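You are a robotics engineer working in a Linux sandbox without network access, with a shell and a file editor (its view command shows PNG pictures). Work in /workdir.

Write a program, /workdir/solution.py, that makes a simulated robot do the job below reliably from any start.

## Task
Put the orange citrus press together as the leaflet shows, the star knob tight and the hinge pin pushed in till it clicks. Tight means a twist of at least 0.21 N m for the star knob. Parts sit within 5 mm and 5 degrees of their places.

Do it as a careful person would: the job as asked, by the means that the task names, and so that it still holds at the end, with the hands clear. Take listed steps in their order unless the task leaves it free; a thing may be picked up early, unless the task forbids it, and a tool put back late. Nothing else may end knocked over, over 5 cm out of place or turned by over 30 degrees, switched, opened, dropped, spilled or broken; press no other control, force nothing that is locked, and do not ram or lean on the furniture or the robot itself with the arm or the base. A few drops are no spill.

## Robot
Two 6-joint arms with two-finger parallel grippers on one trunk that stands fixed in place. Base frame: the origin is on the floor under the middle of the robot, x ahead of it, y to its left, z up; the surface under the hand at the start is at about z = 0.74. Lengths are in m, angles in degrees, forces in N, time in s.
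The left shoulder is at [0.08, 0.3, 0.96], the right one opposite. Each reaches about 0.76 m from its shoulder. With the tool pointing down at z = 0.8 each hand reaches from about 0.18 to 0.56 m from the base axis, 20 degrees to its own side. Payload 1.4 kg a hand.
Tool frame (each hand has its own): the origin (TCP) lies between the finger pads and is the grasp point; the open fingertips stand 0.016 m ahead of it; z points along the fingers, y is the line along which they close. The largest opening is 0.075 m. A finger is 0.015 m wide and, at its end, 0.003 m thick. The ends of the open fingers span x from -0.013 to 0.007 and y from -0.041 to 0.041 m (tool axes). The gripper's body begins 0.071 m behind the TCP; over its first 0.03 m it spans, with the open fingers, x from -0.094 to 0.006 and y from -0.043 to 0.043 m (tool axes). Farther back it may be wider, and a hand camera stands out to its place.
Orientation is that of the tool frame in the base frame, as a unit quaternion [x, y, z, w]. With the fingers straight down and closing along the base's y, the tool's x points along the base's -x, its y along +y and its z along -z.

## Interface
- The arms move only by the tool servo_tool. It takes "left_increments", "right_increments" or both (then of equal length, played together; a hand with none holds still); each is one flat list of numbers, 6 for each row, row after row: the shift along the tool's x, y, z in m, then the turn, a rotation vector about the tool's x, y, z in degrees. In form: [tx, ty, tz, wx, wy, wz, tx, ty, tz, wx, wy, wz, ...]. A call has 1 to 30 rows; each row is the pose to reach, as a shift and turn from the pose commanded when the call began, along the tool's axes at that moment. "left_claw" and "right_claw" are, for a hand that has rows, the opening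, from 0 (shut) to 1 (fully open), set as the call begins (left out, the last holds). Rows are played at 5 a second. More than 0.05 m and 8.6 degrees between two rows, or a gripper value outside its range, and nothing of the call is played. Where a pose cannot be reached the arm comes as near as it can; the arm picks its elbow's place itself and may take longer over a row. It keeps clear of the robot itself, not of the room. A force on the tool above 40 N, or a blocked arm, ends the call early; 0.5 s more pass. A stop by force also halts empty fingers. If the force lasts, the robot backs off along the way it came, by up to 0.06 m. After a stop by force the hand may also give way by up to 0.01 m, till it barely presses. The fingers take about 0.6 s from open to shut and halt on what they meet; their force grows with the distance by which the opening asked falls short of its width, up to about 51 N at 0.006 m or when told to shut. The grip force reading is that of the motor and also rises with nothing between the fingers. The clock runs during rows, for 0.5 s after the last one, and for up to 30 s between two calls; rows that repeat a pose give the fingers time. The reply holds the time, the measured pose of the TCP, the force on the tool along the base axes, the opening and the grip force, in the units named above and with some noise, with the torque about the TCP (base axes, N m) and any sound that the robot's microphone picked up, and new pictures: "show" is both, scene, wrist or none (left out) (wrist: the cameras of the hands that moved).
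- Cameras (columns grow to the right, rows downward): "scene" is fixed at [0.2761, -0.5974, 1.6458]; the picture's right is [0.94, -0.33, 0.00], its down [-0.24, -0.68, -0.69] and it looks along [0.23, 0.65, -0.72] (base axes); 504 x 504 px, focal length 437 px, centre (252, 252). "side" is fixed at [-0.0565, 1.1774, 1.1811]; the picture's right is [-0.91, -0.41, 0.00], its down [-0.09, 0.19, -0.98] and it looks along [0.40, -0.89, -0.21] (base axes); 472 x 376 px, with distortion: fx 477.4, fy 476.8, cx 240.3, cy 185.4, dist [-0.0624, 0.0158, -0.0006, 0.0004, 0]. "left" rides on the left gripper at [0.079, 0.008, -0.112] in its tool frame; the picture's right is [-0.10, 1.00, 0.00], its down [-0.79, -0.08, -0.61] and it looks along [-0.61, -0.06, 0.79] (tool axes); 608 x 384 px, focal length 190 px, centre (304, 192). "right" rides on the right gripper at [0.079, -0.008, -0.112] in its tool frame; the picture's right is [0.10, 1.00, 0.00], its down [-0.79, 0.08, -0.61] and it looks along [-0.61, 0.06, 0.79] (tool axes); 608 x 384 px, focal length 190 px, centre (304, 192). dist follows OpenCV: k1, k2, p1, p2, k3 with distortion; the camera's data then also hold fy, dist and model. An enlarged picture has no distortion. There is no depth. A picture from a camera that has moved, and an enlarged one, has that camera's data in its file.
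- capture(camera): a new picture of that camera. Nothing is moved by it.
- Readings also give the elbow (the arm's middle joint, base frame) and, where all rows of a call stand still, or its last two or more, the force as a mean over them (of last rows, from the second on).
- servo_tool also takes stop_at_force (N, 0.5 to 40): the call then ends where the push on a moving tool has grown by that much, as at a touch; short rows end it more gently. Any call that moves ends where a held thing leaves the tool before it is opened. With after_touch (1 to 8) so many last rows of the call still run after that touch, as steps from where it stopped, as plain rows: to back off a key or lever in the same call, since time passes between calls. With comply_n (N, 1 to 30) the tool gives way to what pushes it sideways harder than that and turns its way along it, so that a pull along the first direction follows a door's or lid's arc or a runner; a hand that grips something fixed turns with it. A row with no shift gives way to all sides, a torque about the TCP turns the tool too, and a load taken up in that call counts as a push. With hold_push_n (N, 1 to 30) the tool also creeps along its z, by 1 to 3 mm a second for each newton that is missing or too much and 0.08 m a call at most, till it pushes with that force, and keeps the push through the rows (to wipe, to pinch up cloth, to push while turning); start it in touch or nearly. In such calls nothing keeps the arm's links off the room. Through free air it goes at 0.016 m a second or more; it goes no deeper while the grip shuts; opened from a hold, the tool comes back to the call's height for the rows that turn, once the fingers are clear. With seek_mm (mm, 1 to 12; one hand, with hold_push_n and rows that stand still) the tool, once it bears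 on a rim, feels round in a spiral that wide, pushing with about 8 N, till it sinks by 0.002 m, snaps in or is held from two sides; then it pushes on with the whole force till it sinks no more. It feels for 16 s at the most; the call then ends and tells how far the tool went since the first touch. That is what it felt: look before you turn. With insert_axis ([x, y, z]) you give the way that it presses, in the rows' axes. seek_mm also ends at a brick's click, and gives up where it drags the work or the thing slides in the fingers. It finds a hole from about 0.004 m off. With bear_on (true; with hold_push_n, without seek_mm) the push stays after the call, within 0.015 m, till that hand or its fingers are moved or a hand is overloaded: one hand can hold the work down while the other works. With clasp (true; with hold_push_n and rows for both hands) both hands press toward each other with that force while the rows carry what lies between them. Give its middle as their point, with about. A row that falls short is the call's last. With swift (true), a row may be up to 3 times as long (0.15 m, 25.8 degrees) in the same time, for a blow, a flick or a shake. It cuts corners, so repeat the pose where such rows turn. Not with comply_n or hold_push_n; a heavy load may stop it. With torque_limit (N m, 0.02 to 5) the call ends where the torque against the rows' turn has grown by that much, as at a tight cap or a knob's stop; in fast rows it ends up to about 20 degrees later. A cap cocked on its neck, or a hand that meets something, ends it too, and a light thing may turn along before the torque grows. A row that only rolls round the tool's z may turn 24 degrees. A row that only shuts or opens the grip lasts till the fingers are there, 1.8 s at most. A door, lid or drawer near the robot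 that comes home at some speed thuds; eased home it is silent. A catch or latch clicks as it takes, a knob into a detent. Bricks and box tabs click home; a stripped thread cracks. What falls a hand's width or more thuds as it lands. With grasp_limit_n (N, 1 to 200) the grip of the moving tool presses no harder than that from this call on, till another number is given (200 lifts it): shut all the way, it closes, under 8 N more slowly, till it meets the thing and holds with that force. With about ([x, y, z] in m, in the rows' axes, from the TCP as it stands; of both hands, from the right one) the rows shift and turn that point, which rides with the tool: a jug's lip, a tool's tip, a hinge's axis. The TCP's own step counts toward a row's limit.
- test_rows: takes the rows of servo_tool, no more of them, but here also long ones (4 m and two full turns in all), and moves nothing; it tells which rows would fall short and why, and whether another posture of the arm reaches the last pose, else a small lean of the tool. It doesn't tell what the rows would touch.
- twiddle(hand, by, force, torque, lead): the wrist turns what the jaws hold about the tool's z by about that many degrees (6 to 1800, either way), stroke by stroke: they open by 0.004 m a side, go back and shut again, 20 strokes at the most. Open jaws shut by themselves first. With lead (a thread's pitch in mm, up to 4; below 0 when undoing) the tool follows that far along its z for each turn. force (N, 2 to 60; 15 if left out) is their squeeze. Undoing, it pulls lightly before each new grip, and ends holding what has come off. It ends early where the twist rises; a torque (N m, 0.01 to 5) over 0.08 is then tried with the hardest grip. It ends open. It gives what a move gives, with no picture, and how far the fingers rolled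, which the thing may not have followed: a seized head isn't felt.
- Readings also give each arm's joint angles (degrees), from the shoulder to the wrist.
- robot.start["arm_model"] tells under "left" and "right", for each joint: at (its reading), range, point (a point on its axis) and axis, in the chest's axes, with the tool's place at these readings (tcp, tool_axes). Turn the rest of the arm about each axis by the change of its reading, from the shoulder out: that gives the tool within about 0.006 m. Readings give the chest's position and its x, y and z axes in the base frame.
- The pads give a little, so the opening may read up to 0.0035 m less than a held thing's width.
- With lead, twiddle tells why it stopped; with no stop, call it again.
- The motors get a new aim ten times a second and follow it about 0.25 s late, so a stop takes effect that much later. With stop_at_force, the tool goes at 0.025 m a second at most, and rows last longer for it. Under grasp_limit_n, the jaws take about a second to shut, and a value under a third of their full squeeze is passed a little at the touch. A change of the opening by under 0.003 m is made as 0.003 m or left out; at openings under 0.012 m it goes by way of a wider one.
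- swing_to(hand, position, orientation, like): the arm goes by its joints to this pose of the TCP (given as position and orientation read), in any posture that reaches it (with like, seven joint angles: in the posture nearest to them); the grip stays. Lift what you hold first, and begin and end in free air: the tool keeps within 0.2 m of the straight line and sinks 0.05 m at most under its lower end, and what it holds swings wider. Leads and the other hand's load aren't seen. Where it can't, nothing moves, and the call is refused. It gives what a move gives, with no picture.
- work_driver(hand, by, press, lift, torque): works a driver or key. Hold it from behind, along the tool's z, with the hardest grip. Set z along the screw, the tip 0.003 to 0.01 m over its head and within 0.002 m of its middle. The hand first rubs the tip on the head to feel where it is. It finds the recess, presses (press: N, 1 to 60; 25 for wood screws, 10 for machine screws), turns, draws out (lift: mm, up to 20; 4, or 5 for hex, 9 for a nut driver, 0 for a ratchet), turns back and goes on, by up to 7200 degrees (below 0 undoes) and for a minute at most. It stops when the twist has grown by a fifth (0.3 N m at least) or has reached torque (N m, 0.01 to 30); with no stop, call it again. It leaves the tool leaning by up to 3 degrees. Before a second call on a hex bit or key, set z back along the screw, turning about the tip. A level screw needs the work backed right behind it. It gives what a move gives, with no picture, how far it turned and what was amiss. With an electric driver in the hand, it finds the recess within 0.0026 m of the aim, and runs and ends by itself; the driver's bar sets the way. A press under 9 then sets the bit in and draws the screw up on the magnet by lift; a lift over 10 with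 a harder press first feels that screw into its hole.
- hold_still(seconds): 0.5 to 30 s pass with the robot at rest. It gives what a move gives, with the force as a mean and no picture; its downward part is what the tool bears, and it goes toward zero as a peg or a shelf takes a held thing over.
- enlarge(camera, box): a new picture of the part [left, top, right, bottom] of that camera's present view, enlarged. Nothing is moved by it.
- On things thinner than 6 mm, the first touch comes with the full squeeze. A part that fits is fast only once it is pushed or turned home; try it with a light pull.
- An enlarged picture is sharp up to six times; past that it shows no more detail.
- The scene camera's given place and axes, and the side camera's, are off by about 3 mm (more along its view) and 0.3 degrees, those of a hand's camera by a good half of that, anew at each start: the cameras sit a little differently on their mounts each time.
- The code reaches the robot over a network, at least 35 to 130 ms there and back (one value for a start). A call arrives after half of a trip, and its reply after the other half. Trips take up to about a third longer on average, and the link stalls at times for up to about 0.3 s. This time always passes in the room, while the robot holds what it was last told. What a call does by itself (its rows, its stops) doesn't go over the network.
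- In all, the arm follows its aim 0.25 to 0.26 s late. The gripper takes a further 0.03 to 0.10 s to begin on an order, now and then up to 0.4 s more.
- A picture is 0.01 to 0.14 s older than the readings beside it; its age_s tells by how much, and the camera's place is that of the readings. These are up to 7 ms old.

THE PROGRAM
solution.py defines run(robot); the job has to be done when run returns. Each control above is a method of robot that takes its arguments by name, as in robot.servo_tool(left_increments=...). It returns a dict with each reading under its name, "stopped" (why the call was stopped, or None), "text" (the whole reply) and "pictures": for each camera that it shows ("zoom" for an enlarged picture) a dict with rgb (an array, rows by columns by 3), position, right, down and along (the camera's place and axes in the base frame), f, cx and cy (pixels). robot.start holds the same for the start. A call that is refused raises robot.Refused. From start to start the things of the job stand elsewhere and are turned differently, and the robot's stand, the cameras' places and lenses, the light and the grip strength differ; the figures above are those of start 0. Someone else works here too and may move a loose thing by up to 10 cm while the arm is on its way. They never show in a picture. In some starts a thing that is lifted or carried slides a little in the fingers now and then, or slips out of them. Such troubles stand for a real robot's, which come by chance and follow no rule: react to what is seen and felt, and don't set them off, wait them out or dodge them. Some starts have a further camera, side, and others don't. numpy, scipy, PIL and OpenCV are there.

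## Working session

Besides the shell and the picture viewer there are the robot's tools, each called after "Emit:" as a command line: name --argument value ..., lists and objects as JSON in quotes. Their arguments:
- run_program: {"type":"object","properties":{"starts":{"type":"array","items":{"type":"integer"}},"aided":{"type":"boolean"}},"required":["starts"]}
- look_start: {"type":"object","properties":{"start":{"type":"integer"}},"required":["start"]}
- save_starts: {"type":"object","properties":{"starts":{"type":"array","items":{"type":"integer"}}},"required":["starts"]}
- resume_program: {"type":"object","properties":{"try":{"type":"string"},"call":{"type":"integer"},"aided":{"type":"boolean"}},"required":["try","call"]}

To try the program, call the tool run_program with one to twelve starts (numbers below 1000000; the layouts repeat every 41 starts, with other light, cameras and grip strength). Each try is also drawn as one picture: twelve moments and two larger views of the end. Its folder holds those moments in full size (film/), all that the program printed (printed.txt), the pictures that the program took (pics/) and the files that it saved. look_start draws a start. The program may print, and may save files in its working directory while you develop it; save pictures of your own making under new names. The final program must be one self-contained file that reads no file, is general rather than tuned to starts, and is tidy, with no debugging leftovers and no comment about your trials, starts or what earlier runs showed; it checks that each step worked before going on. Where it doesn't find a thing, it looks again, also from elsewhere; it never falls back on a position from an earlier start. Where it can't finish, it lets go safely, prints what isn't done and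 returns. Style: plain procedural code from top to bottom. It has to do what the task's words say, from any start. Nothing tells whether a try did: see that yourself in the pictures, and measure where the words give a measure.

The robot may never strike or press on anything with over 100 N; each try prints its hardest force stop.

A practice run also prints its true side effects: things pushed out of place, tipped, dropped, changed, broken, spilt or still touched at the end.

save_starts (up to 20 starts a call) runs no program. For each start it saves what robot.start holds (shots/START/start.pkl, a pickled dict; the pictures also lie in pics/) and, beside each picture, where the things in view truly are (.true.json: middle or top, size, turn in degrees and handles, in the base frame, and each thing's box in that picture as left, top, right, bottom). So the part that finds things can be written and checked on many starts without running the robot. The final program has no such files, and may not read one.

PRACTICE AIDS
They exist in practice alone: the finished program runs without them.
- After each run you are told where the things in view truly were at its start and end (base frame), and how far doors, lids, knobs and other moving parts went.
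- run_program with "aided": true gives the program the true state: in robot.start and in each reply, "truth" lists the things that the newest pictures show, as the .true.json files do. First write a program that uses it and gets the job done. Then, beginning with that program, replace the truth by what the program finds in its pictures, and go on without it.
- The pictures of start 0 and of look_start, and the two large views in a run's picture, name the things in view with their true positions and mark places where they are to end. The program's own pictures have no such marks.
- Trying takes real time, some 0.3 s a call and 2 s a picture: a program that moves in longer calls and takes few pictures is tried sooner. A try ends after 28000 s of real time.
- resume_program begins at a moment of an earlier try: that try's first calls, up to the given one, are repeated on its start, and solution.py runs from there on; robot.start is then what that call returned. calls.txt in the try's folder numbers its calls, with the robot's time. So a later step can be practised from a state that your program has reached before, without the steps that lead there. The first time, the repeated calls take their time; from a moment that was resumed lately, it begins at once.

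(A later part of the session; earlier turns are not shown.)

```bash
cd /workdir; cat src/a_base.py src/h_plan.py
```

```text
import numpy as np
import cv2
from scipy.spatial import cKDTree
from scipy.spatial.transform import Rotation


# ---------------------------------------------------------------- poses

UP = np.array([0.0, 0.0, 1.0])


def rot(axis, degrees):
    """Rotation matrix about 'x', 'y', 'z' or a vector."""
    if isinstance(axis, str):
        axis = np.eye(3)['xyz'.index(axis)]
    return cv2.Rodrigues(unit(axis) * np.radians(degrees))[0]


def unit(v):
    v = np.asarray(v, float)
    return v / np.maximum(np.linalg.norm(v, axis=-1, keepdims=True), 1e-12)


def pose(R=None, p=(0, 0, 0)):
    T = np.eye(4)
    if R is not None:
        T[:3, :3] = R
    T[:3, 3] = p
    return T


def shift(x=0.0, y=0.0, z=0.0):
    return pose(None, (x, y, z))


def turn(axis, degrees):
    return pose(rot(axis, degrees))


def inv(T):
    return pose(T[:3, :3].T, -T[:3, :3].T @ T[:3, 3])


def apply(T, points):
    return np.asarray(points, float) @ T[:3, :3].T + T[:3, 3]


def carried(poses, points):
    """Points as each of many poses carries them."""
    return points @ poses[:, :3, :3].transpose(0, 2, 1) + poses[:, None, :3, 3]


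def moved(poses, by):
    poses = np.array(poses)
    poses[..., :3, 3] += by
    return poses


def rotvec(R):
    """Rotation vector in degrees."""
    return Rotation.from_matrix(R[:3, :3]).as_rotvec(degrees=True)


def from_rotvec(w):
    return cv2.Rodrigues(np.radians(np.asarray(w, float)))[0]


def gap(A, B):
    """Distance (m) and angle (degrees) between two poses."""
    return np.linalg.norm(A[:3, 3] - B[:3, 3]), np.linalg.norm(rotvec(A[:3, :3].T @ B[:3, :3]))


def blend(A, B, s):
    R = A[:3, :3] @ from_rotvec(s * rotvec(A[:3, :3].T @ B[:3, :3]))
    return pose(R, A[:3, 3] + s * (B[:3, 3] - A[:3, 3]))


def yaw_of(T):
    return np.degrees(np.arctan2(T[1, 0], T[0, 0]))


def tilt_of(T):
    return np.degrees(np.arccos(np.clip(T[2, 2], -1, 1)))


def wrap(degrees, period=360.0):
    return (degrees + period / 2) % period - period / 2


# ---------------------------------------------------------------- the arms

SHOULDER = {'left': np.array([0.06, 0.3, 0.96]), 'right': np.array([0.06, -0.3, 0.96])}
UPPER_ARM, FOREARM, WRIST_LINK, SHOULDER_OUT, ELBOW_BEND = 0.264, 0.2522, 0.074, 0.02, 13.75
WRIST_TO_TCP = np.array([0.044, 0.0, 0.1665])
JOINT_LOW = np.array([-148.0, -88, 14, -88, -88, -118])
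JOINT_HIGH = np.array([148.0, 118, 175, 88, 88, 118])


def arm_pose(hand, q):
    """Tool pose for joints (azimuth, shoulder, elbow, pitch, side swing, roll)."""
    a2, a3, pitch = np.radians([q[1], q[1] + q[2] - ELBOW_BEND, q[1] + q[2] + q[3]])
    r = SHOULDER_OUT + UPPER_ARM * np.sin(a2) + FOREARM * np.sin(a3) + WRIST_LINK * np.sin(pitch)
    h = UPPER_ARM * np.cos(a2) + FOREARM * np.cos(a3) + WRIST_LINK * np.cos(pitch)
    R = rot('z', q[0]) @ rot('y', np.degrees(pitch)) @ rot('x', q[4]) @ rot('z', q[5])
    return pose(R, SHOULDER[hand] + rot('z', q[0]) @ [r, 0, h] + R @ WRIST_TO_TCP)


def arm_joints(hand, T):
    """Joints for one or many tool poses, and the room (degrees) to the nearest limit."""
    R, p = T[..., :3, :3], T[..., :3, 3]
    w = p - R @ WRIST_TO_TCP - SHOULDER[hand]
    az = np.arctan2(w[..., 1], w[..., 0])
    c, s = np.cos(az)[..., None], np.sin(az)[..., None]
    row0, row1 = c * R[..., 0, :] + s * R[..., 1, :], c * R[..., 1, :] - s * R[..., 0, :]
    swing = -np.arcsin(np.clip(row1[..., 2], -1, 1))
    pitch = np.arctan2(row0[..., 2], R[..., 2, 2]) % (2 * np.pi)
    roll = np.arctan2(row1[..., 0], row1[..., 1])
    r = np.hypot(w[..., 0], w[..., 1]) - SHOULDER_OUT - WRIST_LINK * np.sin(pitch)
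    h = w[..., 2] - WRIST_LINK * np.cos(pitch)
    cos_bend = (r * r + h * h - UPPER_ARM ** 2 - FOREARM ** 2) / (2 * UPPER_ARM * FOREARM)
    bend = np.arccos(np.clip(cos_bend, -1, 1))
    a2 = np.arctan2(r, h) - np.arctan2(FOREARM * np.sin(bend), UPPER_ARM + FOREARM * np.cos(bend))
    a3 = bend + np.radians(ELBOW_BEND)
    q = np.degrees(np.stack([az, a2, a3, pitch - a2 - a3, swing, roll], -1))
    return q, joint_room(q) - 100 * np.maximum(cos_bend - 1, 0)


def joint_room(q):
    """Degrees to the nearest joint limit; a nearly straight elbow counts as one."""
    return np.minimum(np.minimum(q - JOINT_LOW, JOINT_HIGH - q).min(-1), 0.5 * (q[..., 2] - JOINT_LOW[2]) - 5)


# ---------------------------------------------------------------- room to move

def obstacles(*without):
    """The surfaces of all parts that are neither held nor named."""
    points = [apply(where(name), SURFACE[name]) for name in PARTS
              if known(name) and name not in without and world['on'][name] not in HANDS]
    return cKDTree(np.vstack(points + [[0, 0, 0]]))


def over_board(points, margin=0.0):
    if not known('board'):
        return np.ones(np.shape(points)[:-1], bool)
    local = apply(inv(where('board')), points)
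    return (np.abs(local[..., :2]) < MESH['board']['V'].max(0)[:2] + margin).all(-1)


def floor_at(points):
    return np.where(over_board(points), BOARD_TOP, TABLE)


def slab_gaps(P):
    return np.hypot(np.maximum(P[..., 0] - SLAB_FRONT, 0), np.maximum(np.abs(P[..., 2] - SLAB_MIDDLE) - SLAB_HALF, 0))


def fixed_gaps(P):
    """How far points are from the table, the board and the robot's trunk."""
    posts = np.hypot(np.hypot(P[..., 0] - 0.06, np.abs(P[..., 1]) - 0.3), np.maximum(P[..., 2] - 1.0, 0)) - 0.065
    return np.minimum(P[..., 2] - np.where(over_board(P, 0.004), BOARD_TOP, TABLE), np.minimum(slab_gaps(P), posts))


def clutter_height(P):
    """How high things that are not looked at may stand around the board and the stand's strip of table."""
    if not known('board') or not known('stand'):
        return np.where(P[..., 0] > 0.2, 0.97, TABLE)
    x, y = P[..., 0], P[..., 1] - where('board')[1, 3]
    height = np.where((y < -0.21) | (y > 0.39), 0.78, TABLE)
    height = np.where((y > 0.48) & (x > 0.2), 0.95, height)
    return np.maximum(height, TABLE + np.minimum(2 * (x - world['far']), 0.3))


def gripper_at(tools, width):
    points, side, margin = GRIPPER
    across = np.reshape(width, (-1, 1, 1)) / 2 * side[:, None] * tools[:, None, :3, 1]
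    return carried(tools, points) + across, margin


def gaps(hand, tools, width, tree, load=None, far=0.02, passing=False):
    """For each tool pose, the least gap (up to far) between the arm, with its load, and anything else.

    The fingers keep off unseen clutter only in passing."""
    def least(P, margin, wary):
        near = np.minimum(tree.query(P, distance_upper_bound=far + np.max(margin))[0], fixed_gaps(P))
        return (np.minimum(near, np.where(wary, P[..., 2] - clutter_height(P), far + 1)) - margin).min(1)

    motor = carried(tools, np.array([(-0.044, 0, -0.1), (-0.044, 0, -0.14)]))
    links = np.concatenate([arm_links(hand, arm_joints(hand, tools)[0])[:, 4:], motor], 1)
    found = np.minimum(least(*gripper_at(tools, width), passing | (GRIPPER[1] == 0)), least(links, 0.048, True))
    if load is not None:
        found = np.minimum(found, least(carried(tools, load), 0.001, passing))
    return np.minimum(found, far)


def room(hand, tools):
    """Degrees left to the nearest joint limit, allowing for the joints' errors."""
    q = arm_joints(hand, tools)[0]
    return np.minimum(arm_joints(hand, tools)[1], joint_room(q - np.degrees(world['value'][hand + ' joints'])))


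# ---------------------------------------------------------------- grasps

def pinch(point, width, leans, depths=(2, 5, 8), about=('z', 0), fitting=(), middle=-3.0, cost=0.0):
    """Grasps across a point of a part (mm), closing along its y turned by about, leaning by each of leans.

    A positive lean lowers the hand's camera. The leans in fitting are those at which the part may be fitted."""
    grasps = []
    for lean in leans:
        for depth in depths:
            x = middle + 5 * np.sin(np.radians(lean))
            T = shift(*np.array(point) / 1000) @ turn(*about) @ turn('y', 180 - lean) @ shift(-x / 1000, 0, -depth / 1000)
            grasps.append(dict(T=T, width=width / 1000, fits=lean in fitting,
                               cost=cost + 0.06 * depth + 0.5 * (wrap(lean, 180) / 60) ** 2))
    return grasps


def straddle(frame, width, leans, low, top, fitting=(), cost=0.0):
    """Grasps of a wall that runs along a frame's x: the fingers reach down to low (mm), centred below its top."""
    grasps = []
    for lean in leans:
        P = GRIPPER[0][GRIPPER[1] == 1] @ rot('y', 180 - lean).T
        rise = low / 1000 - P[:, 2].min()
        x = P[P[:, 2] + rise < top / 1000, 0]
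        grasps.append(dict(T=frame @ shift(-(x.min() + x.max()) / 2, 0, rise) @ turn('y', 180 - lean),
                           width=width / 1000, fits=lean in fitting, cost=cost + 0.4 + 0.5 * (lean / 60) ** 2))
    return grasps


def grasps_of(name):
    """The grasps of a part in which the open fingers are clear of it."""
    every, some, flipped = range(-180, 180, 15), range(-60, 61, 10), ('z', 180)
    if name == 'stand':
        grasps = [g for k in range(4)
                  for g in pinch((0, 0, 180), 19.6, range(-30, 51, 10), (2,), ('z', 90 * k), cost=3.0 * (k % 2))]
    elif name == 'ring':
        grasps = (pinch((29, 0, 21.5), 13.6, (0,), (8,), fitting=(0,)) + pinch((30, 0, 21.5), 13.6, (4,), (8,), fitting=(4,))
                  + pinch((-2, 0, 20), 33, every, (2, 8)) + pinch((-2, 0, 20), 33, every, (2, 8), flipped))
        for a in range(-135, 136, 45):
            for side in (90, -90):
                wall = shift(0.085) @ turn('z', a) @ shift(0.044) @ turn('z', side)
                grasps += straddle(wall, 11, some, 2.5, 11.6, range(31) if abs(a) == 90 else (), 0.3)
    elif name == 'funnel':
        leans = range(-40, 71, 5)
        grasps = [g for side in (0.0445, -0.0445) for g in straddle(shift(0, side), 5, leans, 38, 50, leans)]
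        for side in (1, -1):
            grasps += pinch((0, -47 * side, 41.2), 17.5, (0,), (10.5,), ('x', 90 * side), cost=0.4)
        grasps += pinch((0, 0, 4.5), 31.2, range(90, 271, 15), (6, 10), cost=0.3)
    elif name == 'cone':
        grasps = straddle(np.eye(4), 49, range(-45, 61, 5), 4.8, 14, range(-30, 51))
        for about in (('z', 0), flipped):
            grasps += [dict(g, T=turn('x', 90) @ g['T']) for g in pinch((0, 1.5, 37), 1.5, some, (11,), about, cost=0.5)]
    elif name == 'head':
        grasps = (pinch((-1, 0, 21), 33, range(-180, 180, 10), (2, 6), fitting=(0, 10, 20, 30))
                  + pinch((-1, 0, 21), 33, every, (2, 6), flipped))
        for side in (90, -90):
            grasps += pinch((-1, 0, 18), 36, every, (2, 6), ('x', side), cost=0.2)
    elif name == 'knob':
        grasps = pinch((0, 0, 15), 30, (0,), (4,), fitting=(0,), middle=0.0, cost=-0.2)
        for a in (0, 30):
            grasps += pinch((0, 0, 15), 30 + 1.5 * (a > 0), range(-180, 180, 10), (4, 8, 12), ('z', a), cost=0.1 * (a > 0))
        grasps += straddle(shift(0, 0, 0.023) @ turn('z', 30) @ turn('y', 180), 31.5, range(-50, 51, 10), 2.5, 12.8)
        for a in (90, -90):
            grasps += pinch((0, 0, 11.5), 23, (0, 20, 40), (4,), ('x', a), cost=0.6)
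    elif name == 'lever':
        grasps = pinch((75, 0, 0), 11.2, range(-90, 91, 10), (4,), fitting=(0, 10, 20))
        for about in (('z', 0), flipped):
            grasps += pinch((108, 0, 0), 11.2, every, (4,), about, cost=0.2)
        for a in range(0, 360, 15):
            grasps += pinch((144, 0, 0), 21, range(-45, 46, 15), (4, 8), ('x', a), cost=0.6)
        grasps += [dict(g, T=shift(0.144) @ turn('z', 180) @ shift(-0.144) @ g['T']) for g in grasps[-336:]]
    else:
        grasps = (pinch((-14, 0, 0), 22, some, (8.5, 10.5), flipped, (-10, 0))
                  + pinch((-11, 0, 0), 22, range(-90, 91, 10), (8.5, 10.5)))
    tools, widths = np.array([g['T'] for g in grasps]), np.array([open_for(g) for g in grasps])
    tree, clear = cKDTree(SURFACE[name]), np.ones(len(grasps), bool)
    for width in (widths, widths - 0.008):
        P, margin = gripper_at(tools, width)
        clear &= (tree.query(P, distance_upper_bound=0.02)[0] - margin).min(1) > 0.0017
    return [g for g, ok in zip(grasps, clear) if ok]


def open_for(grasp):
    return min(grasp['width'] + 0.02, 0.075)


def stand_off(name):
    """From a grasp to where the hand waits before it and goes after it."""
    return shift(-0.04, 0, -0.005) if name == 'stand' else shift(0, 0, -0.03 if name == 'knob' else -0.045)


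def lookout(hand, name, tool):
    """The pose nearest to this one from which the hand's camera sees a part past the robot's slab."""
    tools = moved([tool] * 9, np.linspace(0, 0.064, 9)[:, None] * (1, 0, 0))
    eyes = (tools @ world['value'][hand + ' camera'])[:, None, None, :3, 3]
    rays = eyes + np.linspace(0, 1, 30)[:, None] * (corners(name)[::3, None] - eyes)
    seen = (slab_gaps(rays).min(-1) > 0.003).mean(-1)
    free = (gaps(hand, tools, 0.06, obstacles()) > 0.003) & (room(hand, tools) > 1)
    return tools[(np.minimum(seen, 0.9) * (free | (np.arange(9) == 0))).argmax()]


# ---------------------------------------------------------------- which hand takes a part, how, and where to

LIFT = 0.03


def hold_costs(hand, name, poses, grasps, tree, entry=None, least_gap=0.0009, least_room=1.5):
    """For each pose of a part and each grasp: its cost (inf if it can't be done) and the best symmetric turn."""
    turned = SYMMETRY[name][None] @ np.array([g['T'] for g in grasps])[:, None]
    width = np.array([open_for(g) for g in grasps]) - 0.008 * (entry is not None)
    along = LIFT * UP if entry is None else entry

    def stages(k):
        tools = poses[k[0]] @ turned[k[1:]]
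        return np.stack([tools, tools @ stand_off(name), moved(tools, along / 2), moved(tools, along)])

    heights = np.einsum('pi,gtij->pgtj', poses[:, 2], turned)
    ok = (heights[..., :3] @ GRIPPER_TIPS.T).min(-1) + heights[..., 3] > TABLE
    ok &= np.array([entry is None or g['fits'] for g in grasps])[:, None]
    strain, cost, k = np.full(ok.shape, np.inf), np.full(ok.shape, np.inf), np.nonzero(ok)
    spare = room(hand, stages(k)).min(0)
    strain[k] = np.where(spare > least_room, 2 * np.exp(-np.abs(spare) / 5) + np.exp(-np.abs(spare) / 30), np.inf)
    # A round part's turns are checked for collisions from the handiest on, as long as one could be better.
    for turns in np.moveaxis(np.argsort(strain, -1)[..., :6], -1, 0):
        best_yet = cost.min(-1) - 0.15 * (len(poses) > 1)
        left = np.nonzero(np.take_along_axis(strain, turns[..., None], -1)[..., 0] < best_yet)
        for n in range(0, len(left[0]), 400):
            k = tuple(index[n:n + 400] for index in (*left, turns[left]))
            cost[k] = strain[k]
            for stage in range(2 if entry is None else 4):
                gap_left = gaps(hand, stages(k)[stage], width[k[1]], tree, far=0.008)
                touching = np.maximum(0.0009 - gap_left, 0) * 1500 + 3 * (gap_left < 0.0009)
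                cost[k] += np.where(gap_left > least_gap, 0.5 * (1 - gap_left / 0.008) ** 2 + touching, np.inf)
                k = tuple(index[gap_left > least_gap] for index in k)
    return cost.min(-1) + [g['cost'] for g in grasps], cost.argmin(-1)


def board_spots(name, rests, count, seed=0):
    """Poses, drawn at random, in which a part would lie wholly on the board."""
    dice, spots = np.random.default_rng(seed), []
    while len(spots) < count:
        at = apply(where('board'), [*np.sin(dice.uniform(-1.4, 1.4, 2)) * (0.135, 0.165), 0])
        T = shift(*at[:2], BOARD_TOP) @ turn('z', dice.uniform(0, 360)) @ rest_pose(name, rests[len(spots) % len(rests)])
        P = apply(T, MESH[name]['shell'])
        if over_board(P[P[:, 2] < BOARD_TOP + 0.008], -0.004).all():
            spots.append(T)
    return np.array(spots)


def crowds(tree, name, spots):
    """At which of these poses a part would come too near to the points of a tree."""
    return np.isfinite(tree.query(carried(spots, MESH[name]['shell']), distance_upper_bound=0.012)[0]).any(1)


def free_spots(name, rests, count):
    spots = board_spots(name, rests, count)
    return spots[~crowds(obstacles(name), name, spots)]


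def release_costs(name, grasps):
    """What it costs to put down a part that is held by one grasp with the hand posed as for another.

    Only the knob may be let go a little aslant; it rights itself."""
    G, width = np.array([g['T'] for g in grasps]), np.array([g['width'] for g in grasps])
    angle = np.degrees(np.arccos(np.clip(G[:, :3, 2] @ G[:, :3, 2].T, -1, 1)))
    alike = (G[:, :3, 1] @ G[:, :3, 1].T > 0.999) & (angle < 21) & (width[:, None] == width) & (name == 'knob')
    return np.where(np.eye(len(G), dtype=bool), 0, np.where(alike, 0.05 + (angle / 25) ** 2, np.inf))


def cheapest_way(name, ignored=(), keep_clear=None):
    """The first carry of the cheapest chain of carries to a part's place, or with keep_clear only out of that room.

    The chain may take up the room of the ignored parts. Gives None if there is none."""
    grasps, tree = grasps_of(name), obstacles(name, *ignored)
    count, release = len(grasps), release_costs(name, grasps)

    def costs(poses, **options):
        found = [hold_costs(hand, name, poses, grasps, tree, **options) for hand in HANDS]
        return np.hstack([f[0] for f in found]), np.hstack([f[1] for f in found])

    def tool(T, k, turns):
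        return T @ SYMMETRY[name][turns[k]] @ grasps[k % count]['T']

    (first,), (first_turns,) = costs(where(name)[None], least_gap=-0.002)
    for tried_name, tried_hand, T in world['tried']:
        if tried_name == name:
            like = [np.exp(-gap(T, g['T'])[1] / 20 - gap(T, g['T'])[0] / 0.03) for g in grasps]
            first.reshape(2, -1)[HANDS.index(tried_hand)] += 0.7 * np.array(like)
    last = costs(place_of(name)[None], entry=ENTRY[name] * way_out(name))[0][0] if keep_clear is None else first + np.inf
    total, k, spot, tools = (first + last).min(), (first + last).argmin(), None, []
    spots, takes, turns, puts = [], [], [], []
    for seed, effort in enumerate((1, 3, 6, 6, 6, 6)):
        if total < (5 if seed < 2 else np.inf) or np.isinf(first).all():
            break
        upright_only = seed == 0 and tilt_of(where(name)) < 45
        more = board_spots(name, [(0, 0)] if upright_only else STEADY[name], effort * max(80, 30000 // count // len(SYMMETRY[name])), seed)
        more = more[~crowds(tree, name, more) & (keep_clear is None or ~crowds(keep_clear, name, more))]
        for T, take, turned in zip(more, *costs(more)):
            if np.isfinite(take).any():
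                take += sum(1.5 * crowds(cKDTree(corners(part)), name, T[None])[0] for part in ignored)
                spots, takes, turns = spots + [T], takes + [take], turns + [turned]
                puts.append((take.reshape(2, 1, -1) + release).min(-1).ravel())
        if not spots:
            continue
        # What is left to do with the part in each grasp, and with the part lying at each spot.
        holding = last
        for _ in range(5):
            lying_there = (takes + holding).min(1) if keep_clear is None else np.zeros(len(spots))
            by_spot = np.array(puts) + lying_there[:, None] + 2
            holding = np.minimum(last, by_spot.min(0))
        if (first + by_spot).min() < total:
            s, k = np.unravel_index((first + by_spot).argmin(), by_spot.shape)
            put = k - k % count + (takes[s].reshape(2, -1)[k // count] + release[k % count]).argmin()
            tools = [tool(spots[s], j, turns[s]) for j in (put, (takes[s] + holding).argmin())]
            total, spot = (first + by_spot).min(), spots[s] @ SYMMETRY[name][turns[s][put]]
    if np.isinf(total):
        return None
    tools = np.array(tools + [tool(where(name), k, first_turns)])
    taken = gripper_at(np.vstack([tools, tools @ stand_off(name)]), 0.06)[0].reshape(-1, 3)
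    way = dict(name=name, hand=HANDS[k // count], grasp=grasps[k % count], turn=first_turns[k], spot=spot, cost=total)
    if spot is not None:
        way['release'] = tools[0] @ inv(way['grasp']['T'])
        taken = np.vstack([taken, apply(spot, SURFACE[name])])
    return dict(way, room=cKDTree(taken))


def level_knob():
    """A knob on its side rests on one of its lobes or on two, which a picture from afar tells only roughly."""
    if 'knob' in loose_parts() and 45 < tilt_of(where('knob')) < 135:
        T = where('knob')
        world['value']['knob'] = T @ turn('z', wrap(np.degrees(np.arctan2(T[2, 1], T[2, 0])), 30))


def choose_carry(name, keep_clear=None):
    """The next carry toward a part's place: of that part, or else of one that is in its way."""
    level_knob()
    way = cheapest_way(name, keep_clear=keep_clear)
    if way is None and keep_clear is None:
        others = [part for part in loose_parts() if part != name]
        wanted = cheapest_way(name, others)
        for part in others if wanted else ():
            if way is None and crowds(wanted['room'], part, where(part)[None])[0]:
                way = cheapest_way(part, keep_clear=wanted['room'])
    if way is None:
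        forget(name)
        raise Trouble('no hand can take the ' + TITLE[name] + ' and bring it on')
    relabel(way['name'], SYMMETRY[way['name']][way['turn']])
    return way


def holding_costs(hand, name, poses, entry=None):
    """What it costs the hand to bring the part that it holds to each of these poses."""
    grasp = dict(T=inv(world['value'][name]), width=opening(hand), fits=True, cost=0.0)
    return hold_costs(hand, name, poses, [grasp], obstacles(), entry, least_gap=-0.001, least_room=0)[0][:, 0]


def handiest(hand, name, T, entry):
    """Of the poses that look like T, the one to which the hand best brings the part that it holds."""
    poses = T @ SYMMETRY[name]
    tools = poses @ inv(world['value'][name])
    tree, worth = obstacles(), np.inf
    for stage in (tools, moved(tools, entry), tools @ stand_off(name)):
        clear = gaps(hand, stage, opening(hand) + 0.01, tree, far=0.012)
        worth = np.minimum(worth, np.minimum(room(hand, stage), 30) - 3000 * (0.012 - clear))
    return poses[worth.argmax()]


# ---------------------------------------------------------------- the stand's own place

STAND_MIDDLE = shift(0.058)
STRIP = (0.2, 0.392)  # The free strip of table, along the board's y.


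def upright(T):
    """The stand set squarely on the table where the middle of its foot is."""
    return shift(*(T @ STAND_MIDDLE)[:2, 3], TABLE) @ turn('z', yaw_of(T)) @ inv(STAND_MIDDLE)


def stand_path(start, by):
    """Upright poses in which the stand turns by that angle and comes near the robot, keeping to its strip."""
    board, middle = where('board'), (start @ STAND_MIDDLE)[:3, 3]
    front = apply(board, [-0.15, 0.1, 0])[0]
    goal = np.clip(middle[0], *(np.clip(front, (0.25, 0.29), 0.345) + STAND_MIDDLE[0, 3]))
    beside, path = apply(inv(board), middle)[1], [upright(start)]
    for s in np.linspace(0, 1, int(max(abs(goal - middle[0]) / 0.02, abs(by) / 12)) + 3)[1:]:
        turned = turn('z', yaw_of(start) + s * by) @ inv(STAND_MIDDLE)
        half = (apply(turned, MESH['stand base']['V']) @ board[:3, 1]).max()
        beside += np.clip(max(min(beside, STRIP[1] - half), STRIP[0] + half) - beside, -0.008, 0.008)
        x = middle[0] + s * (goal - middle[0])
        path.append(shift(x, (beside - apply(inv(board), [x, 0, TABLE])[1]) / board[1, 1], TABLE) @ turned)


def stand_carry(start, yaw, grasps):
    """The cheapest way for the left hand to slide the stand to that yaw: its cost, the grasp and the path."""
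    best = (np.inf, None, None)
    short = wrap(yaw - yaw_of(start))
    for by in (short, short - np.copysign(360, short)):
        path = stand_path(start, by)
        tools = path[:, None] @ np.array([g['T'] for g in grasps])
        roll = arm_joints('left', tools)[0][..., 5]
        spare = np.minimum(room('left', tools).min(0), room('left', tools[[0, -1]] @ stand_off('stand')).min(0))
        spare -= 1000 * (np.abs(np.diff(roll, axis=0)).max(0) > 90)
        cost = np.where(spare > 2.5, 2 * np.exp(-np.maximum(spare, 0) / 5) + [g['cost'] for g in grasps], np.inf)
        if cost.min() + abs(by) / 200 < best[0]:
            best = (cost.min() + abs(by) / 200, grasps[cost.argmin()], path)
    return best


def choose_stand_carry():
    """The first carry of the cheapest way to turn the stand's pad away from the robot: its grasp and its path."""
    grasps = grasps_of('stand')
    best = stand_carry(where('stand'), 0, grasps)
    for yaw in range(-165, 181, 15):
        cost, grasp, path = stand_carry(where('stand'), yaw, grasps)
        if grasp:
            cost += 1.5 + min(stand_carry(path[-1], 0, grasps)[0], 10 + abs(yaw) / 10)
        if cost < best[0]:
            best = (cost, grasp, path)
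    if not best[1]:
        raise Trouble('the stand is out of reach')
    return best[1:]


def stand_is_handy():
    distance, angle = gap(where('stand') @ STAND_MIDDLE, stand_path(where('stand'), 0)[-1] @ STAND_MIDDLE)
    return distance < 0.014 and abs(yaw_of(where('stand'))) < 20
```

```bash
cd /workdir; sed -n 1,420p src/j_steps.py
```

```text
# ---------------------------------------------------------------- finding everything

SEARCH_ORDER = ('board', 'stand', 'ring', 'lever', 'head', 'funnel', 'cone', 'pin', 'knob')


def missing():
    return [name for name in SEARCH_ORDER if name not in world['value']]


def find_in_press(camera, name):
    """Looks whether a missing part that has been handled sits in the press, where it may have slid home by itself."""
    if name in MATE and name in [tried[0] for tried in world['tried']] and known('stand') and in_press(MATE[name]):
        believe(name, PLACE[name], spread(0.001, 1.5), 'stand')
        world['value'][name] = inv(where('stand')) @ moved(place_of(name), LOOSE.get(name, 0) / 2 * way_out(name))
        view = photograph(camera, corners(name), 0.025)
        fit = best_fit(view, name, spread(0.005, (4, 4, 12))) if view else None
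        if fit and convincing(fit) and fit['score'] > 0.45:
            learn(name, fit)
        else:
            forget(name)
    return known(name)


def look_for_missing(camera, views):
    plan = plan_view(views, AREA)
    for name in missing():
        if not find_in_press(camera, name) and not find(camera, plan, name, RESTS[name], 0.3) and name in FALLEN:
            find(camera, plan, name, FALLEN[name], 0.45)


def look_below(hand):
    """Looks for the smaller missing parts round the point at which a hand's camera is aimed."""
    eye = where(hand + ' camera')
    sight = unit(where(hand)[:3, 3] - 0.06 * UP - eye[:3, 3])
    names = [name for name in missing() if name in MATE and not find_in_press(hand, name)]
    if names and sight[2] < -0.4:
        middle = (eye[:3, 3] + sight * (BOARD_TOP - eye[2, 3]) / sight[2])[:2]
        plan = plan_view([whole_view(hand)], np.array([middle - 0.12, middle + 0.12]))
        for name in names:
            find(hand, plan, name, RESTS[name] + FALLEN.get(name, []), 0.45)


def survey(wanted):
    """Finds what is not known: from the scene camera with the arms out of the way, then from the hands' cameras."""
    for hand in HANDS:
        park(hand)
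    wide = photograph('scene', [(x, y, z) for x in AREA[:, 0] for y in AREA[:, 1] for z in (TABLE, 0.8)], 0)
    if not known('board'):
        find('scene', plan_view([wide], AREA), 'board', RESTS['board'], 0.3)
    near = photograph('scene', corners('board'), 0.07) if known('board') else None
    look_for_missing('scene', [view for view in (wide, near) if view])
    for hand, azimuth in (('left', -35), ('right', 35), ('left', 0), ('right', 0)):
        if set(missing()) & {'board', 'stand', wanted} and not held_by(hand):
            travel(hand, arm_pose(hand, np.array([azimuth, 5, 75, 75, 0, 0])))
            look_for_missing(hand, [whole_view(hand)])
            park(hand)
    for name in ('board', 'stand', wanted):
        if not known(name):
            raise Trouble('the ' + TITLE[name] + ' is nowhere to be seen')
    reach = max(corners(name)[:, 0].max() for name in ['board', 'stand'] + loose_parts()) + 0.03
    world['far'] = max(reach, world['far'] if world['tried'] else 0)


# ---------------------------------------------------------------- taking and putting down

SLIDE = spread((0.003, 0.001, 0.003), (2, 7, 2))


def in_grip(seat, covariance):
    """A doubt of shifts along the tool's axes and turns about its TCP, as it bears on a part that is held at seat."""
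    lever_arm = np.eye(6)
    lever_arm[:3, 3:] = np.cross(seat[:3, 3], np.eye(3))
    return in_axes_of(seat, lever_arm @ covariance @ lever_arm.T)


def lying(name, T):
    """How surely a part that was put down at T lies there."""
    if name == 'stand':
        return in_axes_of(T, spread((0.005, 0.005, 0.0004), (0.12, 0.12, 3)))
    return in_axes_of(T, spread((0.004, 0.004, 0.002), (3, 3, 6))) + spread(0, (0, 0, 20 * (name == 'knob')))


def lose(name):
    forget(name)
    raise Trouble('the ' + TITLE[name] + ' is not where it was')


def look_at(hand, name, slack):
    """Measures a part from where the hand is, or from farther out if the slab is in the way."""
    if gap(where(hand), lookout(hand, name, where(hand)))[0] > 0.01:
        glide(hand, lookout(hand, name, where(hand)))
    if not measure(photograph(hand, corners(name), 0.015), name, slack):
        lose(name)


def measure_held(view, name):
    """Measures how a part sits in the fingers. Tells whether it is there, or at least hidden from view."""
    slide = in_grip(world['value'][name], SLIDE)
    doubt(name, slide / 50)
    return measure(view, name, slide) or not in_sight(view, name) or measure(view, name, 6 * slide)


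def check_held(hand, view, name):
    if opening(hand) < 0.0005 or not measure_held(view, name):
        raise Trouble('the ' + TITLE[name] + ' is not in the fingers as it was')


def find_in_hand(hand, name):
    """Measures a held part that may have swung round between the fingers."""
    seat, best = world['value'][name], None
    view = whole_view(hand)
    for angle in (0, -20, 20, -40, 40, -60, 60, -80, 80):
        guess = turn('y', angle) @ seat
        believe(name, guess, 2 * in_grip(guess, SLIDE), hand)
        found = dict(best_fit(view, name), guess=guess)
        if convincing(found) and (best is None or found['evidence'] > best['evidence'] + 2):
            best = found
    guess = best['guess'] if best else seat
    believe(name, guess, 2 * in_grip(guess, SLIDE), hand)
    if best:
        learn(name, best)
    return bool(best)


def approach(hand, name, grasp):
    """Brings the open hand to where it waits before a grasp, looking at the part from close by on the way."""
    def waiting():
        tool = where(name) @ grasp['T']
        tools = np.array([tool, tool @ stand_off(name)])
        if gaps(hand, tools, open_for(grasp), obstacles(name)).min() < -0.0035 or room(hand, tools).min() < -1.5:
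            raise Trouble('the ' + TITLE[name] + ' lies otherwise than it seemed')
        return tools[1]

    park(other(hand))
    travel(hand, lookout(hand, name, waiting()), open_for(grasp))
    for _ in range(3):
        look_at(hand, name, lying(name, where(name)))
        if np.less(gap(where(hand), lookout(hand, name, waiting())), (0.004, 3)).all():
            break
        glide(hand, lookout(hand, name, waiting()))
    if gap(where(hand), waiting())[0] > 0.006:
        glide(hand, waiting())


def take(hand, name, grasp):
    """Shuts the fingers on a part."""
    world['tried'].append((name, hand, grasp['T']))
    approach(hand, name, grasp)
    tool = where(name) @ grasp['T']
    near = tool @ blend(np.eye(4), stand_off(name), 0.1)
    if not glide(hand, near, 0.35, stop_at_force=16) or gap(where(hand), near)[0] > 0.009:
        glide(hand, tool @ stand_off(name))
        lose(name)
    settle(hand, tool, 0.001, 3)
    # The jaws centre the part and square it up; along the fingers it stays as it was met.
    off = offset_of(grasp['T'], inv(where(name)) @ where(hand)) * (1, 0, 1, 0, 1, 0)
    if not max(grasp['width'] / 2 - 0.002, 0.0005) < grip(hand, 0) < grasp['width'] + 0.005:
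        grip(hand, open_for(grasp))
        glide(hand, tool @ stand_off(name))
        lose(name)
    seat = inv(nudge(grasp['T'], off))
    believe(name, seat, in_grip(seat, spread((0.0012, 0.0008, 0.0012), (1, 2, 1.5))), hand)


def let_go(hand):
    relax(hand)
    grip(hand, min(opening(hand) + 0.012, 0.075))


def put_down(hand, name, spot, release=None):
    """Puts a part on the board at that spot. With release it is let go in that pose, from which it settles there."""
    release = spot if release is None else moved(release, (BOARD_TOP - apply(release, SURFACE[name])[:, 2].min()) * UP)
    turned = inv(release) @ handiest(hand, name, release, LIFT * UP)
    spot, release = spot @ turned, release @ turned
    travel(hand, moved(release, LIFT * UP) @ inv(world['value'][name]))
    measure_held(photograph(hand, corners(name), 0.02), name)
    settle(hand, moved(release, 0.012 * UP) @ inv(world['value'][name]), 0.002, 2)
    glide(hand, release @ inv(world['value'][name]), 0.15, stop_at_force=12)
    let_go(hand)
    believe(name, spot, lying(name, spot))
    glide(hand, where(hand) @ stand_off(name))
    look_at(hand, name, lying(name, spot))


def put_aside(hand, name):
    """Puts a part down wherever the hand can, as it holds it."""
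    spots = free_spots(name, STEADY[name], 400)
    costs = holding_costs(hand, name, spots) + [tilt_of(T) / 30 for T in spots]
    if not np.isfinite(costs).any():
        raise Trouble('there is no room to put the ' + TITLE[name] + ' down')
    put_down(hand, name, spots[costs.argmin()])


def give_up_holding(hand):
    """Lowers a part that sits in the fingers in an unknown way onto the board, and lets it go."""
    name = held_by(hand)
    spots = free_spots(name, [(0, 0)], 200)
    tools = np.array([pose(where(hand)[:3, :3], moved(spot, 0.1 * UP)[:3, 3]) for spot in spots]).reshape(-1, 4, 4)
    if len(tools):
        travel(hand, tools[room(hand, tools).argmax()])
    glide(hand, moved(where(hand), (BOARD_TOP + 0.02 - where(hand)[2, 3]) * UP), 0.2, stop_at_force=8)
    let_go(hand)
    forget(name)
    rise(hand, 0.1)


def drag_to(spot, keenness=0.8):
    """Sends the hand that holds the stand to this spot, and beyond it by a share of what the arm gives way.

    The stand is heavier than the arm may carry, so the table goes on bearing a part of it. Gives how far off it is."""
    aim, reading = world['aim']['left'], world['reading']['left']
    goal = reading_for('left', spot @ inv(world['value']['stand']))
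    goal[:3, :3] = from_rotvec(keenness * rotvec(aim[:3, :3] @ reading[:3, :3].T)) @ goal[:3, :3]
    goal[:2, 3] += keenness * (aim - reading)[:2, 3]
    if keenness:
        borne = -world['reply']['left_wrist_force'][2]
        goal[2, 3] = aim[2, 3] + np.clip((12 - borne) / 3500, -0.004, 0.004)
    rows = int(max(np.array(gap(aim, goal)) / (0.01, 5))) + 1
    servo('left', [blend(aim, goal, (k + 1) / rows) for k in range(rows)], onward=True)
    measure_held(photograph('left', corners('stand')), 'stand')
    log('     drag', 1000 * (inv(spot @ STAND_MIDDLE) @ where('stand') @ STAND_MIDDLE)[:3, 3], rotvec(inv(spot) @ where('stand')), 'grip', rotvec(inv(world['tried'][-1][2]) @ inv(world['value']['stand'])))
    return gap(upright(where('stand')) @ STAND_MIDDLE, spot @ STAND_MIDDLE)


def move_stand():
    """Slides the stand to where the left arm can work straight above it."""
    grasp, path = choose_stand_carry()
    swept = cKDTree(carried(path, MESH['stand base']['shell']).reshape(-1, 3))
    for name in loose_parts():
        if swept.query(corners(name))[0].min() < 0.012 and not over_board(corners(name), 0.01).all():
            return carry(name, keep_clear=swept)
    take('left', 'stand', grasp)
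    world['drags'] += 1
    by = np.unwrap([yaw_of(where('stand'))] + [yaw_of(T) for T in path], period=360)
    path = stand_path(where('stand'), by[-1] - by[0])
    for k, spot in enumerate(path):
        within = (0.016, 9) if k + 1 < len(path) else (0.008, 5)
        if opening('left') < 0.012 or not any(np.less(drag_to(spot), within).all() for _ in range(4)):
            break
    for _ in range(2):
        drag_to(upright(where('stand')), 0)
    spot = upright(where('stand'))
    grip('left', open_for(grasp))
    believe('stand', spot, lying('stand', spot))
    glide('left', spot @ grasp['T'] @ stand_off('stand'))
    look_at('left', 'stand', 2 * lying('stand', spot))


# ---------------------------------------------------------------- fitting

NEARBY = dict(ring=['stand'], funnel=['ring', 'stand'], cone=['ring', 'funnel'], head=['ring', 'stand'],
              knob=['head'], lever=['head'], pin=['head', 'knob'])


def off_place(name):
    """How far a part is from its place: out along its way in, to the side, and the angle."""
    T = place_of(name)
    out = (where(name) - T)[:3, 3] @ way_out(name)
    angle = min(gap(where(name), T @ turned)[1] for turned in SYMMETRY[name])
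    if name in ('funnel', 'cone', 'knob', 'pin'):
        axis = 0 if name == 'pin' else 2
        angle = np.degrees(np.arccos(min(where(name)[:3, axis] @ T[:3, axis], 1)))
    return out, np.linalg.norm((where(name) - T)[:3, 3] - out * way_out(name)), angle


def in_fit(name):
    """Whether a part has gone through the mouth of its fit."""
    if not (known(name) and known(MATE[name]) and known('stand')):
        return False
    out, aside, angle = off_place(name)
    return -0.01 < out < MOUTH[name] - 0.004 and aside < 0.006 and angle < 12


def is_through():
    """Whether the pin is in the lever's eye, where it stays when it is let go."""
    return in_fit('pin') and off_place('pin')[0] < LOOSE['pin'] + 0.004


def is_seated(name):
    """Whether a part sits in its place, or, if it is still to be fastened, on its way there."""
    if not in_press(name) or not known('stand'):
        return in_press(name)
    out, aside, angle = off_place(name)
    if name == 'knob':
        return out < LOOSE[name] + 0.007 and aside < 0.004 and angle < 8
    if name == 'pin':
        return is_through()
    # All but the lever are centred by their fits once they are down and level.
    return np.hypot(out, aside * (1 if name == 'lever' else 0.4)) < 0.0042 and angle < 4.5


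def look_in_press(hand, name, slack):
    """Measures a part of the press together with its neighbours."""
    view = photograph(hand, corners(name), 0.025)
    for part in NEARBY[name]:
        measure(view, part)
    return measure(view, name, slack)


def look_at_fit(hand, name):
    """Measures a held part and the parts of the press that it is to meet, in one picture."""
    near = apply(place_of(name), MESH[name]['shell'])
    near = near[np.linalg.norm(near - place_of(name)[:3, 3], axis=1) < 0.1]
    view = photograph(hand, np.vstack([near, moved(place_of(name), 0)[None, :3, 3], corners(name)]), 0.025)
    check_held(hand, view, name)
    if not any([measure(view, part) for part in NEARBY[name]]) and any(in_sight(view, part) for part in NEARBY[name]):
        doubt('stand', lying('stand', where('stand')))
        if not any([measure(view, part) for part in NEARBY[name]]) and not in_fit(name):
            lose('stand')


def tool_for(name, turned, out):
    """The tool pose at which the held part is so far out from its place."""
    return moved(place_of(name) @ turned, out * way_out(name)) @ inv(world['value'][name])


def check_reach(hand, name, turned, out):
    if room(hand, tool_for(name, turned, out)) < -2:
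        raise Trouble('the ' + TITLE[name] + ' has slid so far in the fingers that it cannot be fitted')


def line_up(hand, name, turned, out):
    for _ in range(4):
        look_at_fit(hand, name)
        check_reach(hand, name, turned, out)
        distance, angle = gap(where(hand), tool_for(name, turned, out))
        settle(hand, tool_for(name, turned, out))
        if distance < 0.002 and angle < 1:
            break


def sideways(name):
    """The two directions across a part's way in; the lever has room enough along the fork."""
    ahead = where('stand')[:3, 0]
    return np.array([np.cross(way_out(name), ahead), ahead * (0.3 if name == 'lever' else 0.9)])


def sway_in(hand, name, turned, end, radius, calls=2):
    """Goes in slowly, swaying to all sides, so that a part that lands on an edge finds its way before it bears hard."""
    rows = []
    for k in range(1, 30 * calls + 1):
        s = k / (30 * calls)
        sway = radius * min(1, k / 7, 6 * (1 - s)) * np.array([np.sin(2 * np.pi * k / 7), np.cos(2 * np.pi * k / 9)])
        out = MOUTH[name] + 0.002 + s * (end - MOUTH[name] - 0.002)
        rows.append(reading_for(hand, moved(tool_for(name, turned, out), sway @ sideways(name))))
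    for k, some in enumerate(np.split(np.array(rows), calls)):
        if servo(hand, some, onward=k > 0, stop_at_force=16)['stopped']:
            break


def feel_in(hand, name, turned, end):
    """Goes in by small steps, each from where the hand has got to, until a held part is so far out from its place.

    Where it gets no farther it feels round in a spiral. What the soft joints lag behind is made up for, within bounds."""
    stuck, ahead = 0, np.zeros(3)
    while stuck < 24 and off_place(name)[0] > end:
        out = off_place(name)[0]
        sway = 0.0005 * np.sqrt(stuck) * np.array([np.sin(stuck), np.cos(stuck)]) @ sideways(name)
        goal = moved(tool_for(name, turned, out - 0.0015), sway)
        if servo(hand, [reading_for(hand, moved(goal, ahead))], onward=True, stop_at_force=16)['stopped']:
            break
        ahead = np.clip(ahead + 0.7 * (goal - where(hand))[:3, 3], (-0.004, -0.004, -0.006), 0.004)
        stuck += out - off_place(name)[0] < 0.0005
        log('      feel', stuck, 1000 * ahead, np.array(off_place(name)) * (1000, 1000, 1))


def bring(hand, name, turned):
    """Brings a held part, turned in that way, to the mouth of its fit. Shortly before, it is looked at once more."""
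    travel(hand, tool_for(name, turned, ENTRY[name] + 0.006), short_by=0.07)
    check_held(hand, photograph(hand, corners(name), 0.02), name)
    check_reach(hand, name, turned, ENTRY[name])
    travel(hand, tool_for(name, turned, ENTRY[name] + 0.006))
    if ENTRY[name] - MOUTH[name] > 0.01:
        line_up(hand, name, turned, ENTRY[name])
    glide(hand, tool_for(name, turned, MOUTH[name] + 0.004), 0.2, stop_at_force=12)
    line_up(hand, name, turned, MOUTH[name] + 0.003)


def through_mouth(hand, name, turned, attempt):
    """Puts a held part a little way into its fit. Tells whether it went in."""
    if name == 'lever' or (name == 'pin' and attempt):
        sway_in(hand, name, turned, MOUTH[name] - 0.0075, (0.0018, 0.0025, 0.003)[attempt % 3])
    elif name == 'funnel' or attempt:
        feel_in(hand, name, turned, MOUTH[name] - 0.0065)
    else:
        glide(hand, tool_for(name, turned, MOUTH[name] - 0.009), 0.08, stop_at_force=14)
    look_at_fit(hand, name)
    return in_fit(name)


def lower(hand, name, turned):
    """Pushes a held part on through its fit. Tells whether it got to its place.

    The ring arm wedges on the column if it tilts, so it goes down in stages and is levelled between them."""
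    for _ in range(8 if name == 'ring' else 1):
        out, _, angle = off_place(name)
        if name == 'ring' and angle > 1.5:
            relax(hand)
            settle(hand, tool_for(name, turned, out), 0.0015, 2)
        stage = out - 0.014 if name == 'ring' and out > 0.055 else -0.001
        glide(hand, tool_for(name, turned, stage), 0.12, stop_at_force=14)
        look_at_fit(hand, name)
        if off_place(name)[0] < 0.004:
            return True
    return False


def push_through(hand, name, turned):
    """Pushes the held pin on through the lever's eye. Tells whether its tip got to the far ear.

    The push is brisk and short, since a lasting one of that force would tip the stand."""
    for beyond in (0.005, 0.007, 0.008):
        if off_place(name)[0] > 0.021:
            settle(hand, tool_for(name, turned, 0.03), 0.001, 2)
            look_at_fit(hand, name)
        home = moved(where(hand), -off_place(name)[0] * way_out(name))
        servo(hand, [reading_for(hand, moved(home, out * way_out(name))) for out in (-beyond, 0.013, 0.013, 0.013)])
        relax(hand)
```

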